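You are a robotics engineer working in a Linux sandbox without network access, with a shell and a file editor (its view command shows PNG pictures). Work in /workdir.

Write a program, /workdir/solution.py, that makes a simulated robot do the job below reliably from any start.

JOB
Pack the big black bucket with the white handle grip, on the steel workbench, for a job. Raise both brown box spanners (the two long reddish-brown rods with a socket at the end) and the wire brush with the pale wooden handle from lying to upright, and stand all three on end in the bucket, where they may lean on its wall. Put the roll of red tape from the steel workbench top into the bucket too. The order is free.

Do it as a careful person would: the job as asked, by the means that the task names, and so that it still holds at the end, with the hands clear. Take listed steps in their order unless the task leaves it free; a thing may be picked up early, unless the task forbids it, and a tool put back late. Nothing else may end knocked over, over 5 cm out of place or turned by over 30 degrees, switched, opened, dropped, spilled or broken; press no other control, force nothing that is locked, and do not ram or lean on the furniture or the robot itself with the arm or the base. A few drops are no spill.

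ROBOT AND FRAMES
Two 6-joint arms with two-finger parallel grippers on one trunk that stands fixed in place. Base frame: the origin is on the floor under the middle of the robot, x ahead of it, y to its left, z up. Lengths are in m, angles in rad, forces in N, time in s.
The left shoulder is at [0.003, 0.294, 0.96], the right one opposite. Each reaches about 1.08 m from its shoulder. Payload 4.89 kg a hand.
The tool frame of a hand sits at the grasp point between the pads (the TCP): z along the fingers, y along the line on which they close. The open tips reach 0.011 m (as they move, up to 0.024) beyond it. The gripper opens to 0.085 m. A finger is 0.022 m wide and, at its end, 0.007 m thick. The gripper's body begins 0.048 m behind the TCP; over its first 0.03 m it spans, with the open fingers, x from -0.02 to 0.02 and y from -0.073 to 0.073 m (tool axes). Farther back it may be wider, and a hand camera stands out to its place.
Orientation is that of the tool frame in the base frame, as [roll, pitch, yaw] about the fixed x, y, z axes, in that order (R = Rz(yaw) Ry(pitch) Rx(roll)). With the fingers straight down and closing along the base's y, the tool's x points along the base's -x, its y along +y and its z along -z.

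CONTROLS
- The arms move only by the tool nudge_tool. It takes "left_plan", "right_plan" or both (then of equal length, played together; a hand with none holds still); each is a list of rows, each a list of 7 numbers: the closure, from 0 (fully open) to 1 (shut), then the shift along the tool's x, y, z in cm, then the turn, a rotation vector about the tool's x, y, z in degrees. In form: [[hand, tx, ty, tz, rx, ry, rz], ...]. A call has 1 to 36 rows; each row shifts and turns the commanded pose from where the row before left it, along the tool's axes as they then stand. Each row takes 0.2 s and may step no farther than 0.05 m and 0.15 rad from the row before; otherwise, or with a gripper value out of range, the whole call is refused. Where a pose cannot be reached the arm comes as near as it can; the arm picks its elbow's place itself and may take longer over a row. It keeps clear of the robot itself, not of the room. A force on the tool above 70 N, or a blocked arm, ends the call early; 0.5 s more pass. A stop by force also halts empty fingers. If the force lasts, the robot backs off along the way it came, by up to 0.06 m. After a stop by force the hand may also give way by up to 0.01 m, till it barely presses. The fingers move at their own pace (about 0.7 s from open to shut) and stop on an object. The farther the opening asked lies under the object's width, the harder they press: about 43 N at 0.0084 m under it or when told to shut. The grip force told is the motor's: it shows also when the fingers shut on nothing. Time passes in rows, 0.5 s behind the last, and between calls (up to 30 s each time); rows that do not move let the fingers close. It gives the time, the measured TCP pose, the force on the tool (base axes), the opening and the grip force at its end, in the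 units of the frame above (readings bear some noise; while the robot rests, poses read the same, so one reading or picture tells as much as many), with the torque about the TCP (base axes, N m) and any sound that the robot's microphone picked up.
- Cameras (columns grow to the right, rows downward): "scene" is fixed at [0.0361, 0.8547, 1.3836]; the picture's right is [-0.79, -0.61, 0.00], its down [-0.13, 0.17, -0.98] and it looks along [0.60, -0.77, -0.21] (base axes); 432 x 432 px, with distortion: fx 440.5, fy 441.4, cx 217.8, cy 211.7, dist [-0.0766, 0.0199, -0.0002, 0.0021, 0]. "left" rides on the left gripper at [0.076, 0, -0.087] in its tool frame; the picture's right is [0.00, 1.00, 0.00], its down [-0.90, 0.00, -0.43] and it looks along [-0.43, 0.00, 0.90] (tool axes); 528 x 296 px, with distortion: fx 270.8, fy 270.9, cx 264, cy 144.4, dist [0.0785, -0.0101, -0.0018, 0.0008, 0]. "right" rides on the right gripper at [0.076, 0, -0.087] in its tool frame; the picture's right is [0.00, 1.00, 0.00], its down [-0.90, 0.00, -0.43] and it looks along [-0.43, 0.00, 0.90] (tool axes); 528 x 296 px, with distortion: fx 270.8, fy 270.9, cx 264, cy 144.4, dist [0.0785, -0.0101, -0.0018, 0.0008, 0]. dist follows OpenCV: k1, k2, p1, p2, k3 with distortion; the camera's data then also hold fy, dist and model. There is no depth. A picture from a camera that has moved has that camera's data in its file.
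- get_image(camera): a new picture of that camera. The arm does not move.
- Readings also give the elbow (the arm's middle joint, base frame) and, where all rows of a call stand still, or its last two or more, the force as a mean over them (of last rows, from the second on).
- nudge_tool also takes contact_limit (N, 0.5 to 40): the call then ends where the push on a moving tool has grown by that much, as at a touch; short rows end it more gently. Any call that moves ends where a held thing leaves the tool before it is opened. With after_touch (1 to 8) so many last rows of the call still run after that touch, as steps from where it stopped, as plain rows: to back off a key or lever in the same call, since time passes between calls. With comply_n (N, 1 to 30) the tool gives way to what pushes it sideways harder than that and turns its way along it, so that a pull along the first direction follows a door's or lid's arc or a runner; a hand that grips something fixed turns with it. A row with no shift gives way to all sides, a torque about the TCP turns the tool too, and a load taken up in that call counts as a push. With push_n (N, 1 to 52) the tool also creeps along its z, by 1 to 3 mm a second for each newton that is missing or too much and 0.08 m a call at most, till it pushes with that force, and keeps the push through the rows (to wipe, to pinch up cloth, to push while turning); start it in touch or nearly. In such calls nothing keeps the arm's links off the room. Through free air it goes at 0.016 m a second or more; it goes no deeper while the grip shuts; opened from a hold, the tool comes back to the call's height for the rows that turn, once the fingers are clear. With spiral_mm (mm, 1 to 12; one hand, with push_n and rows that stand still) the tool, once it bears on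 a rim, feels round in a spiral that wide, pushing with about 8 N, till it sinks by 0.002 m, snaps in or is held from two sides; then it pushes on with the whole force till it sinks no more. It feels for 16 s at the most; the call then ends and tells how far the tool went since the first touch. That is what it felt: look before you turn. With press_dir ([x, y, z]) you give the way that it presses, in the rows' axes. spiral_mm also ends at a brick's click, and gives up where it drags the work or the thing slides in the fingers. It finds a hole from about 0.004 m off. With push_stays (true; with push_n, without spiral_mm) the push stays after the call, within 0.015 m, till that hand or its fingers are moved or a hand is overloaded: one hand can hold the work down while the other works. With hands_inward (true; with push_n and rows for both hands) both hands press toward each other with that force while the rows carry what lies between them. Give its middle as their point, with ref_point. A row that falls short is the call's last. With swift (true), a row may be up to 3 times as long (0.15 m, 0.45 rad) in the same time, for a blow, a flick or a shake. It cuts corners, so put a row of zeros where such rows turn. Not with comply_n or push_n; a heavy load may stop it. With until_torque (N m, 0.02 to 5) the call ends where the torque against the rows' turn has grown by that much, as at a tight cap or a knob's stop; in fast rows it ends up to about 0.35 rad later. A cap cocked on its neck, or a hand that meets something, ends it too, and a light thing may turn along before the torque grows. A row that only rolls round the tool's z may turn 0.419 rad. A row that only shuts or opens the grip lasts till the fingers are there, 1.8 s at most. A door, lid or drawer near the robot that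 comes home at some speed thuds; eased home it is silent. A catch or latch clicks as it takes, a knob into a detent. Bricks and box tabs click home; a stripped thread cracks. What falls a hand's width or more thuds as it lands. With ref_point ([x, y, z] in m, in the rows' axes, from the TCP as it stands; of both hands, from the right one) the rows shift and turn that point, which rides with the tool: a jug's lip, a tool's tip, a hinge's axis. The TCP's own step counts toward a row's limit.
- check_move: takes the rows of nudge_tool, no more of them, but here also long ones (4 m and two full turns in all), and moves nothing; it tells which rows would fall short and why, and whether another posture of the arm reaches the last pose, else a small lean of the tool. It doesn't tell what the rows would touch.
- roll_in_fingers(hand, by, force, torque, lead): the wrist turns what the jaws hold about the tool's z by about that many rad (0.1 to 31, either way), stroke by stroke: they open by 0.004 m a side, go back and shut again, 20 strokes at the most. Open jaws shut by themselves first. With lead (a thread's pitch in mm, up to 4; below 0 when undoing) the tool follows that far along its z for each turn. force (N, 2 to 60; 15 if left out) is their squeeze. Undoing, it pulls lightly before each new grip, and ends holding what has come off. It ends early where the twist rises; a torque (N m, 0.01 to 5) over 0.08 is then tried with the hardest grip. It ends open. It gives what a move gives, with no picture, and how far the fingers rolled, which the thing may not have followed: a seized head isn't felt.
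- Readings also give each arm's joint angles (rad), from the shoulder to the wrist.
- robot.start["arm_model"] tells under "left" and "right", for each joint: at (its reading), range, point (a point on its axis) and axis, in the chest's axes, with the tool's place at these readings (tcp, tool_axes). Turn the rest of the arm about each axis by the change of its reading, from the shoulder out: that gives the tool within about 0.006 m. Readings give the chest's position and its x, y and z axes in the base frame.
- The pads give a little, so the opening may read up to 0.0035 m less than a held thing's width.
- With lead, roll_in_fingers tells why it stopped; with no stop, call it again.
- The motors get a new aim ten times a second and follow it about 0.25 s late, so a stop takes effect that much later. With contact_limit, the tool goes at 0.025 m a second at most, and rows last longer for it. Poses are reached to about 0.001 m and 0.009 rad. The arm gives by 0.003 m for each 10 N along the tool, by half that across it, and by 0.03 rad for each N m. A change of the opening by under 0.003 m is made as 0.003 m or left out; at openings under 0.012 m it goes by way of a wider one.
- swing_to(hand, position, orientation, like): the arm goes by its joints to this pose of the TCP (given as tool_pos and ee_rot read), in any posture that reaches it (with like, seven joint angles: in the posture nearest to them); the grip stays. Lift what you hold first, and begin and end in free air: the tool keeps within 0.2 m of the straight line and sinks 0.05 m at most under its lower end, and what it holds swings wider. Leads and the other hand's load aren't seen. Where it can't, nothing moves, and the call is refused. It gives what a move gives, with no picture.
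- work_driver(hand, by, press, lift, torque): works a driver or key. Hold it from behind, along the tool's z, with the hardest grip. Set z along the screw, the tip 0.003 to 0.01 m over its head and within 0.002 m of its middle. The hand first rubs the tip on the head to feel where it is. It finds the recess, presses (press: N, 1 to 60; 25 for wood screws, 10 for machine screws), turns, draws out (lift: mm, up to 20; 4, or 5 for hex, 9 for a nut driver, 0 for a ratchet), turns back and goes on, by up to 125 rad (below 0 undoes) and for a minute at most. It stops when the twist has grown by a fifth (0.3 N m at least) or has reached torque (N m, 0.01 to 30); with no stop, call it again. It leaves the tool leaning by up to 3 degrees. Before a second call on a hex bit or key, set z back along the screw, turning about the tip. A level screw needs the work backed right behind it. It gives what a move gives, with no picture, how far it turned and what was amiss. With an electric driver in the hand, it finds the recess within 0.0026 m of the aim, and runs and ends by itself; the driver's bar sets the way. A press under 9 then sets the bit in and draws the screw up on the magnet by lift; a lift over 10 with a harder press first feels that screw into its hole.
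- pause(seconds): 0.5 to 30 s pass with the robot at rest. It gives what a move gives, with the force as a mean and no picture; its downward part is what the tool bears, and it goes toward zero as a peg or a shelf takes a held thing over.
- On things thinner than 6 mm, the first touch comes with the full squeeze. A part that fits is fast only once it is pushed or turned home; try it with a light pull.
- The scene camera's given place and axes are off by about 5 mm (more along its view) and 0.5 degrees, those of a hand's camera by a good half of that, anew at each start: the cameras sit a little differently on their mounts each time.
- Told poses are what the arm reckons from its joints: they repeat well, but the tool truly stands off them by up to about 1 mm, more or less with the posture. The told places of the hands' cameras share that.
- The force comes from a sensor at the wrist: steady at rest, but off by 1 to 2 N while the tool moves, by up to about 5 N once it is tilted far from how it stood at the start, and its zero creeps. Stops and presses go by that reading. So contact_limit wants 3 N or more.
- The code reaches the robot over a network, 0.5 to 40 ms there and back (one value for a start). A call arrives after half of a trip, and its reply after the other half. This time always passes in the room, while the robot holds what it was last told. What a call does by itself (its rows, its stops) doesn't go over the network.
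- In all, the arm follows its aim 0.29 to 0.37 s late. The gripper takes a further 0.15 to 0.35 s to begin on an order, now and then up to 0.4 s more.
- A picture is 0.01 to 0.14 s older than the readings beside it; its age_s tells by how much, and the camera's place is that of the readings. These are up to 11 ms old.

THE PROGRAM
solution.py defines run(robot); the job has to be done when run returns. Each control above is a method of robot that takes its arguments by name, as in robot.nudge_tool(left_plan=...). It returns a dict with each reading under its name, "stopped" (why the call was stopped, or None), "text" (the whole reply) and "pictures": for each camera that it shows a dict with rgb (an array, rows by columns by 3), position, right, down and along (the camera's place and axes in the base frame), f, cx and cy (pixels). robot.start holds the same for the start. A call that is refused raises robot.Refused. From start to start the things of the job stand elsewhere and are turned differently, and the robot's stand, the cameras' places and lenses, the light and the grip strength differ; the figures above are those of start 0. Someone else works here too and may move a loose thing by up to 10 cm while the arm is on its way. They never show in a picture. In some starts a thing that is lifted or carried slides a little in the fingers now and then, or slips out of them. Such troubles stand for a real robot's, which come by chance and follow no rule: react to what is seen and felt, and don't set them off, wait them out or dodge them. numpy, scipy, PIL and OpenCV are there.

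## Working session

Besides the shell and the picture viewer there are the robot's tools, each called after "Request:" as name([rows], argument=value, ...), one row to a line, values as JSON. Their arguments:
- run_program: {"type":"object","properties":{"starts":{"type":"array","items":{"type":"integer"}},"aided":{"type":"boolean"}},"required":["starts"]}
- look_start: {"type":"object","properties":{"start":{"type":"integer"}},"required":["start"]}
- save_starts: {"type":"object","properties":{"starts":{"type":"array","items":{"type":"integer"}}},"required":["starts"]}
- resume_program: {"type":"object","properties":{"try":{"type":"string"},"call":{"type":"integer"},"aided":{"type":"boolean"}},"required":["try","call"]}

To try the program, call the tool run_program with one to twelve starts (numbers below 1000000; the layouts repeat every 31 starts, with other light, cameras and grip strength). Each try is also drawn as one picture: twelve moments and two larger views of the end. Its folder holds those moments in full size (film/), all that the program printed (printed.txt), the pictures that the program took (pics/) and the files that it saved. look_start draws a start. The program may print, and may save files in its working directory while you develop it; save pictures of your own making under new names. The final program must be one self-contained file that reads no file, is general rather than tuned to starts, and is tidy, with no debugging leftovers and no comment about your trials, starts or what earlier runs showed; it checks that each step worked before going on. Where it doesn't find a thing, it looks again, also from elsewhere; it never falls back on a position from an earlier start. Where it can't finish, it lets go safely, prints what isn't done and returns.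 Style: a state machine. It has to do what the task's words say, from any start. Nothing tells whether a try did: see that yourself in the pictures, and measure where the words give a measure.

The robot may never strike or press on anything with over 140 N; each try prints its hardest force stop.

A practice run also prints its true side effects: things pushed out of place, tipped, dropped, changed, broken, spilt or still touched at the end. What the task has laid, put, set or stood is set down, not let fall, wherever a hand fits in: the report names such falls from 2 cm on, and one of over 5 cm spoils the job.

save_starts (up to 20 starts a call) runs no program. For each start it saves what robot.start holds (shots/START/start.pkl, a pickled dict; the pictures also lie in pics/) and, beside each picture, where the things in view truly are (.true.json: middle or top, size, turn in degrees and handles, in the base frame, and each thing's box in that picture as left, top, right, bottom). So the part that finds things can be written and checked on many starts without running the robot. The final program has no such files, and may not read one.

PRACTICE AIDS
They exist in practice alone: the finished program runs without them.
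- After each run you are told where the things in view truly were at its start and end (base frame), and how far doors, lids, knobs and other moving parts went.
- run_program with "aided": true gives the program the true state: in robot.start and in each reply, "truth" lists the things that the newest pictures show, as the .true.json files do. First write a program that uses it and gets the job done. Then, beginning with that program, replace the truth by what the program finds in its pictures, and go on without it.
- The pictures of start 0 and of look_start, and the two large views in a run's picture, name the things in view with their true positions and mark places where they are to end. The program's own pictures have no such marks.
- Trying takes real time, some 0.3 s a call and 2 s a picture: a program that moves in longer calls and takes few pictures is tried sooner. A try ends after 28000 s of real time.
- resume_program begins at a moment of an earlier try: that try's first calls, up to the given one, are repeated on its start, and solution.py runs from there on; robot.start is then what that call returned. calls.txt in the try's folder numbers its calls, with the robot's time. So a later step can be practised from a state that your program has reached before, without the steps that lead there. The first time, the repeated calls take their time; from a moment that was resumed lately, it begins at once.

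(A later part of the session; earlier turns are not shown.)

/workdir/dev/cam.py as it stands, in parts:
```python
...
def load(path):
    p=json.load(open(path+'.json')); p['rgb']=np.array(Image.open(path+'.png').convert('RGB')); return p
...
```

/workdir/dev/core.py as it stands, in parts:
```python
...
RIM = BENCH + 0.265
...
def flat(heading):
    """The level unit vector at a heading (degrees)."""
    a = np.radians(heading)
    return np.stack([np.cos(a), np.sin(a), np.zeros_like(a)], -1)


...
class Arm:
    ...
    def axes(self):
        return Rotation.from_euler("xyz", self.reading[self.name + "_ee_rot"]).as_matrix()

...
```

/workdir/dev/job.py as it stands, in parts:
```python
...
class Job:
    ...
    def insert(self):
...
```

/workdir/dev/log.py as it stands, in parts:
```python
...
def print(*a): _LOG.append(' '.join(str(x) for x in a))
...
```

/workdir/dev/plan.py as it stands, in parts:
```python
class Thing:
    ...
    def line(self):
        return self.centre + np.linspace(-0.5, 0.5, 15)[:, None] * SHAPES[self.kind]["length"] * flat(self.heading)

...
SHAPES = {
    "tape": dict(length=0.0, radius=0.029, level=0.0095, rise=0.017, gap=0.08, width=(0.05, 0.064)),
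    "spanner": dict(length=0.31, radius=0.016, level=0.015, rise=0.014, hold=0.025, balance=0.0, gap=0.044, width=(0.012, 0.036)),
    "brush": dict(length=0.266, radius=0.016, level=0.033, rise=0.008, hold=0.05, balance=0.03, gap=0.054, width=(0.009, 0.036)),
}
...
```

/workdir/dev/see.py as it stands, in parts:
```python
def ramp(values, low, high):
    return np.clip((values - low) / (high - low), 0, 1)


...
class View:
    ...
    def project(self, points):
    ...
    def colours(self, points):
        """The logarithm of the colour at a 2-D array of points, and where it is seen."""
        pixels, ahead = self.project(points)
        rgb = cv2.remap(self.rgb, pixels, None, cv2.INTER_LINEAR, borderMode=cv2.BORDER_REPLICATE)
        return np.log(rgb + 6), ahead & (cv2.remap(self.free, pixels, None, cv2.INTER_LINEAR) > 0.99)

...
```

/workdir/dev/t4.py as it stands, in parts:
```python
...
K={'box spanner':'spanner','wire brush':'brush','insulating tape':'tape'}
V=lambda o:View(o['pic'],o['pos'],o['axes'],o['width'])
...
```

View /workdir/v/a.png

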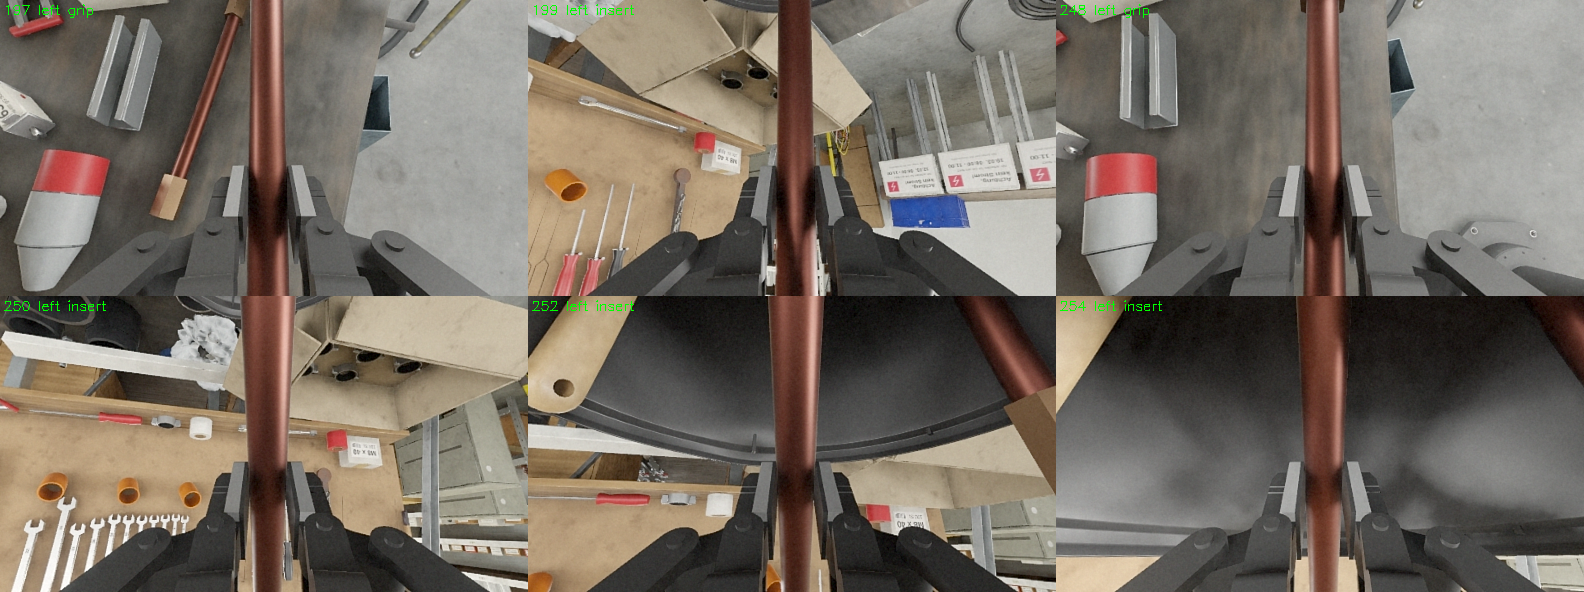

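```bash
cd /workdir && grep -n "" runs/012_start1/printed.txt | sed -n '/\[24[0-9] /,$p' | cut -c1-150 | head -40; grep -h "in hand" runs/012_start[1256]/printed.txt | awk '{print $(NF-2)-$NF}' | sort -n | uniq -c | tr '\n' ';'
```

```text
236:[241 487s] refind spanner at (0.703, -0.249) 91 s0.85
237:[243 489s] refind spanner at (0.703, -0.265) 90 s0.77
238:[243 489s] grip
239:[246 495s] width 0.0184
240:      T 248 spanner [0.702, -0.243, 1.053] yaw -90.0 tilt 1 [1.037, 1.068]
241:      in hand off [-16.   0. -13.] along -21 tilt 1 expected 0
242:[248 497s] insert
243:[248 497s] way [  0.781   0.377   1.036 195.    -36.   ] room 0.007
244:[248 497s] travel left [  0.68   0.36   1.37 195.   -46.  ] 3 0.043
245:      T 250 spanner [0.706, 0.365, 1.356] yaw -165.0 tilt 43 [1.242, 1.469]
246:      in hand off [-21.   0.  -3.] along -18 tilt 43 expected 86
247:      T 252 spanner [0.758, 0.372, 1.158] yaw -165.0 tilt 40 [1.051, 1.266]
248:      in hand off [-20.  -0.  -3.] along -17 tilt 40 expected 83
249:[253 515s] set [-0.015  -0.0042  0.066  -0.0686 -3.3049] True 0.0176 [-0.2, 0.1, -4.4]
250:      T 254 spanner [0.789, 0.379, 1.09] yaw -165.0 tilt 37 [0.989, 1.192]
251:      in hand off [-21.  -0.  -3.] along -18 tilt 37 expected 79
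252:      in hand off [75. 86. 26.] along 74 tilt 76 expected 79
253:      T 256 spanner [0.814, 0.382, 1.009] yaw -141.0 tilt 83 [0.853, 1.166]
254:      T 256 spanner [0.71, 0.447, 1.007] yaw 90.0 tilt 76 [0.852, 1.161]
255:      in hand off [12. -4. 75.] along 58 tilt 83 expected 79
256:      in hand off [78. 86. 24.] along 76 tilt 76 expected 79
257:[256 517s] out room 0.032
258:[257 519s] inspect
259:[258 521s] travel left [ 0.67  0.34  1.37 45.   25.  ] 3 0.068
260:[260 527s] bucket [0.7124 0.3611 0.    ] 0.6554230002153296
261:[260 527s] travel left [  0.68   0.39   1.37 300.    25.  ] 3 0.045
262:[263 537s] bucket [0.711  0.3552 0.    ] 0.6467604790206749
263:[263 537s] finish
264:[263 537s] travel left [  0.42   0.45   1.34 180.     0.  ] 1 0.124
265:..................................................................................................................................................
266:packed ['tape', 'brush', 'spanner', 'spanner'] setbacks 2
      2 -43;      1 -42;      1 -35;      3 -34;      1 -6;      1 -5;      2 -4;      6 -3;      7 -2;      3 -1;     43 0;     21 1;      9 2;      2 3;      1 4;      1 6;      2 8;      2 9;      1 16;      1 28;      3 31;      1 32;      1 68;      1 72;      2 73;      1 144;      1 174;      1 178;      5 179;
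```

```bash
cd /workdir && cat > dev/t12.py <<'EOF'
import sys;sys.path.insert(0,'dev')
from t4 import *
P=dict(half=0.009,floor=4,chroma=1.0,sig=0.6)
for a in sys.argv[1:]:
    if '=' in a: P[a.split('=')[0]]=float(a.split('=')[1])
def peaks(image,floor):
    slope=np.abs(np.gradient(cv2.GaussianBlur(image,(0,0),sigmaX=P['sig'],sigmaY=2.0),axis=1))
    if slope.ndim==3: slope=slope.max(-1)
    return (slope/(cv2.dilate(slope,np.ones((1,9)))+floor))**2
def slant_in_hand(view, kind, pos, axes, half, lift):
    rgb=view.rgb
    edges = peaks(rgb,P['floor'])+P['chroma']*peaks((rgb[...,0]-rgb[...,1 if kind=='spanner' else 2])/(rgb.mean(-1)+25),0.03)
    sh=SHAPES[kind]
    pivot=(sh['rise']-lift)*np.array([-np.sin(np.radians(40)),0,np.cos(np.radians(40))])
    u=sh['hold']+np.linspace(0.012 if kind=='brush' else -0.005,0.08,36)
    slants=np.arange(-25,62,1.0)
    a=np.radians(slants)
    axis=pivot+u[:,None,None]*np.stack([np.cos(a),0*a,np.sin(a)],-1)   # u, slant, 3
    sides=[view.project(pos+(axis+[0,s*half,0])@axes.T)[0] for s in(-1,1)]
    inside=sides[0][...,1]>1
    best=np.zeros(len(slants))
    for near in np.arange(-9,9.1,0.5):
        for far in near*0.7+np.arange(-5,5.1,0.5):
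            sh_=np.linspace(near,far,len(u)).astype(np.float32)[:,None]
            e=sum(cv2.remap(edges,p[...,0]+sh_,p[...,1].copy(),cv2.INTER_LINEAR) for p in sides)
            best=np.maximum(best,(e*inside).sum(0)/np.maximum(inside.sum(0),8)/2)
    return slants[best.argmax()]-40,best.max(),best.max()-np.median(best)
if __name__=='__main__':
  for f in sorted(glob.glob('runs/01[2-9]*/shots.pkl')):
    out=[]
    for s in pickle.load(open(f,'rb')):
        if s['cam']!='left' or s['state'] not in('grip','insert') or not 0.012<s['width']<0.03 or s['pos'][2]<1.1 and s['state']=='insert': continue
        T=[t for t in s['truth'] if t['name'] in K and t['name']!='insulating tape']
        if not T: continue
        t=min(T,key=lambda t:np.linalg.norm(t['centre']-s['pos'])); k=K[t['name']]
        if np.linalg.norm(t['centre']-s['pos'])>0.08: continue
        tilt=np.degrees(np.arctan2(s['axes'][2,0],np.hypot(*s['axes'][:2,0])))
        true=t['tilt']-abs(tilt-40)
        t0=time.time();e,sc,c=slant_in_hand(V(s),k,s['pos'],s['axes'],P['half'] if k=='spanner' else 0.015,0.0 if k=='spanner' else 0.004)
        out.append('%s%d %.0f/%.0f(%.1f)'%(k[0],s['n'],e,true,sc))
    if out: print(f[9:15],' '.join(out))
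EOF
python3 dev/t12.py half=0.009; python3 dev/t12.py half=0.009 chroma=0 | sed 's/b[0-9]* [-0-9/]*([0-9.]*) //g'
```

```text
start1 b120 -1/-0(1.0) b122 -1/-0(0.9) b124 -2/-0(0.9) s197 2/32(0.9) s199 1/0(1.1) s201 1/1(0.8) s248 2/1(1.1) s250 -28/-43(0.8) s252 -25/-43(0.8) s254 -20/-42(0.7)
start2 b94 2/1(0.9) b96 1/0(0.9) b98 1/-0(0.9) s208 6/179(1.0) s252 5/179(1.0) s296 6/179(0.9) s298 9/8(1.1) s300 7/16(0.8) s373 5/68(1.0) s375 6/2(1.1) s377 4/6(0.9)
start4 b94 2/1(0.9) b96 4/2(0.9) b98 4/2(0.9) s144 20/15(0.9) s146 21/15(1.2) s148 21/15(0.7) s194 20/15(0.9) s196 20/15(1.2) s198 19/14(0.9)
start5 b94 -1/1(1.1) b96 -1/-0(1.1) b98 -1/-0(1.1) s144 2/3(1.0) s146 5/0(1.1) s148 1/0(0.8) s195 2/-0(1.0) s197 5/0(1.1) s199 3/1(0.9)
start6 b119 -1/-0(1.0) b121 -1/0(1.0) b123 -1/-0(0.9) s169 2/2(1.1) s171 3/0(1.1) s173 3/-0(0.9) s220 2/2(1.1) s222 3/0(1.2) s224 2/-0(0.9)
start1 s197 21/32(0.5) s199 0/0(0.6) s201 21/1(0.4) s248 15/1(0.6) s250 -28/-43(0.5) s252 -13/-43(0.4) s254 21/-42(0.4)
start2 s208 18/179(0.5) s252 17/179(0.5) s296 18/179(0.5) s298 6/8(0.6) s300 6/16(0.3) s373 18/68(0.5) s375 4/2(0.6) s377 4/6(0.4)
start4 s144 18/15(0.4) s146 20/15(0.7) s148 21/15(0.4) s194 17/15(0.4) s196 18/15(0.7) s198 20/14(0.4)
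start5 s144 10/3(0.5) s146 2/0(0.6) s148 -2/0(0.4) s195 10/-0(0.5) s197 2/0(0.7) s199 3/1(0.4)
start6 s169 14/2(0.6) s171 1/0(0.7) s173 2/-0(0.4) s220 14/2(0.6) s222 1/0(0.7) s224 2/-0(0.3)
```

```bash
cd /workdir && cat > dev/t13.py <<'EOF'
import sys;sys.path.insert(0,'dev')
from t4 import *
from PIL import Image
ims=[]
def strip(run,n,z,name='wire brush'):
    s=[s for s in pickle.load(open(f'runs/{run}/shots.pkl','rb')) if s['n']==n][0]
    t=min([t for t in s['truth'] if t['name']==name],key=lambda t:np.linalg.norm(t['centre']-s['pos']))
    u=np.arange(-0.17,0.17,0.0004); v=np.arange(-0.04,0.04,0.0004)
    P=np.array([*t['centre'][:2],z])+u[None,:,None]*flat(t['yaw'])+v[:,None,None]*flat(t['yaw']+90)
    c,seen=V(s).colours(P); im=np.clip(np.exp(c)-6,0,255).astype(np.uint8).copy()
    for a in np.arange(-0.16,0.17,0.02): cv2.line(im,(int((a+.17)/.0004),0),(int((a+.17)/.0004),12 if abs(a)>1e-6 else 30),(0,255,0))
    for b in (-.015,-.01,.01,.015):
        for a in range(0,850,25): im[int(round((b+.04)/.0004)),a:a+3]=(0,255,255)
    ims.append(im); print(run,n,t['centre'],t['yaw'],t['tilt'])
strip('012_start4',69,0.885);strip('012_start4',71,0.885);strip('012_start3',95,0.86);strip('012_start3',90,0.86)
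S=pickle.load(open('runs/010_start0/shots.pkl','rb'));print([(s['n'],s['state']) for s in S if s['n']>98][:8])
strip('010_start0',105,0.865);strip('010_start0',107,0.865)
Image.fromarray(np.hstack([np.vstack(ims[:3]),np.vstack(ims[3:])])).save('v/a.png')
EOF
python3 dev/t13.py
```

```text
012_start4 69 [0.602, -0.002, 0.87] -101.0 0
012_start4 71 [0.602, -0.002, 0.87] -101.0 0
012_start3 95 [0.692, -0.125, 0.868] -83.0 178
012_start3 90 [0.692, -0.125, 0.868] -83.0 178
[(100, 'survey'), (102, 'survey'), (105, 'approach'), (107, 'approach'), (113, 'inspect'), (116, 'inspect'), (119, 'survey'), (121, 'survey')]
010_start0 105 [0.822, -0.29, 0.87] -93.0 0
010_start0 107 [0.822, -0.29, 0.87] -93.0 0
```

View /workdir/v/a.png

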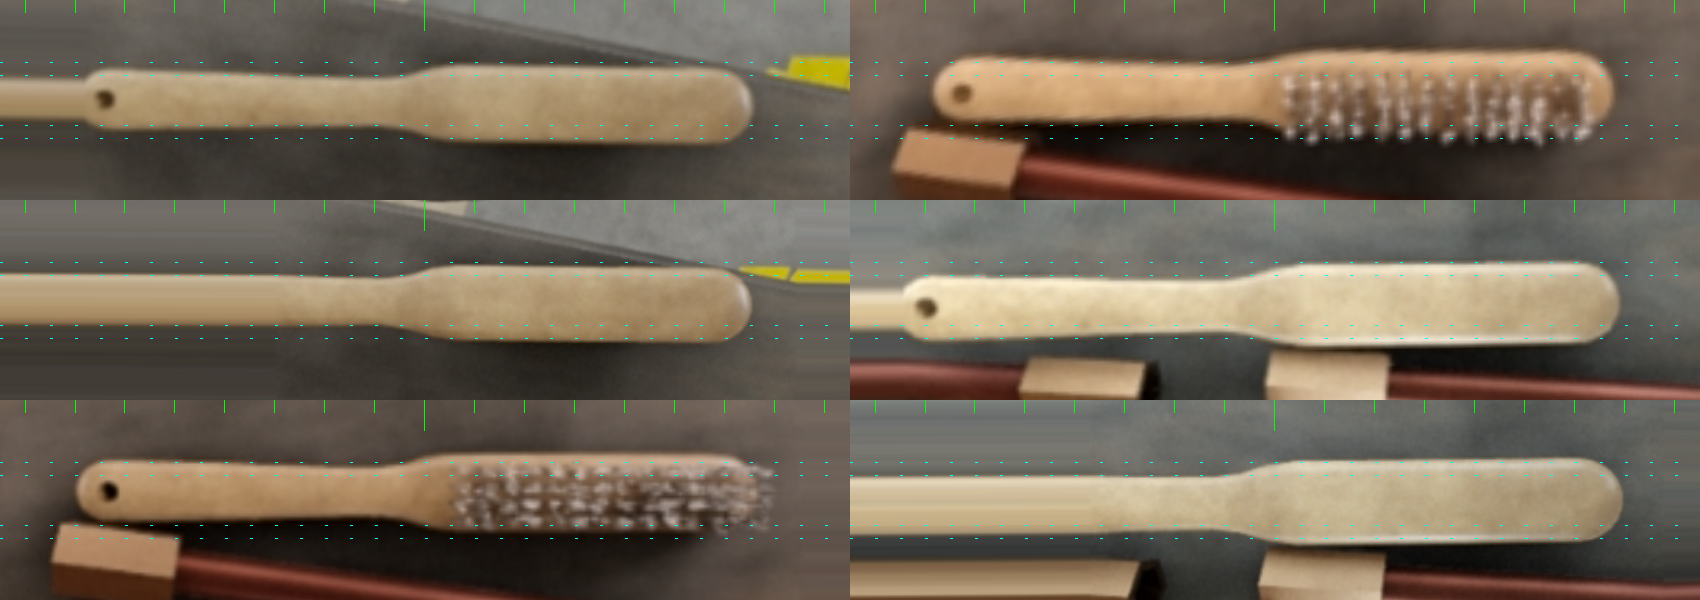

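```bash
cd /workdir && cat > dev/t14.py <<'EOF'
import sys;sys.path.insert(0,'dev')
from t4 import *
from PIL import Image
rows=[]
for run in ('012_start1','012_start2','012_start4','012_start5','012_start6'):
    S=[s for s in pickle.load(open(f'runs/{run}/shots.pkl','rb')) if s['state']=='inspect'][-2:]
    col=[]
    for s in S:
        B=np.array([t['centre'] for t in s['truth'] if t['name']=='bucket'][0]); v=V(s)
        c=v.project(np.array([B[0],B[1],RIM]))[0].astype(int)
        rim=v.project(np.array([B[0],B[1],RIM])+0.12*flat(np.arange(0,360,10.)))[0]
        m=np.zeros(v.rgb.shape[:2],np.uint8); cv2.fillConvexPoly(m,rim.astype(np.int32),1)
        col_=np.log(cv2.GaussianBlur(v.rgb,(0,0),1.2)+10); warm=col_[...,0]-col_[...,2]; warm-=np.median(warm[m>0])
        red=col_[...,0]-col_[...,1]; red-=np.median(red[m>0])
        a=(255*(v.rgb/255)**0.6).astype(np.uint8); b=np.dstack([ramp(warm,0.05,0.35)]*3)*255
        cut=lambda im: cv2.resize(np.pad(im,((40,40),(0,0),(0,0)))[c[1]-115+40:c[1]+115+40,c[0]-115:c[0]+115].astype(np.uint8),(260,260))
        col+= [cut(a),cut(b)]
    rows.append(np.vstack(col))
Image.fromarray(np.hstack(rows)).save('v/a.png')
EOF
python3 dev/t14.py
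```

```text
(no output)
```

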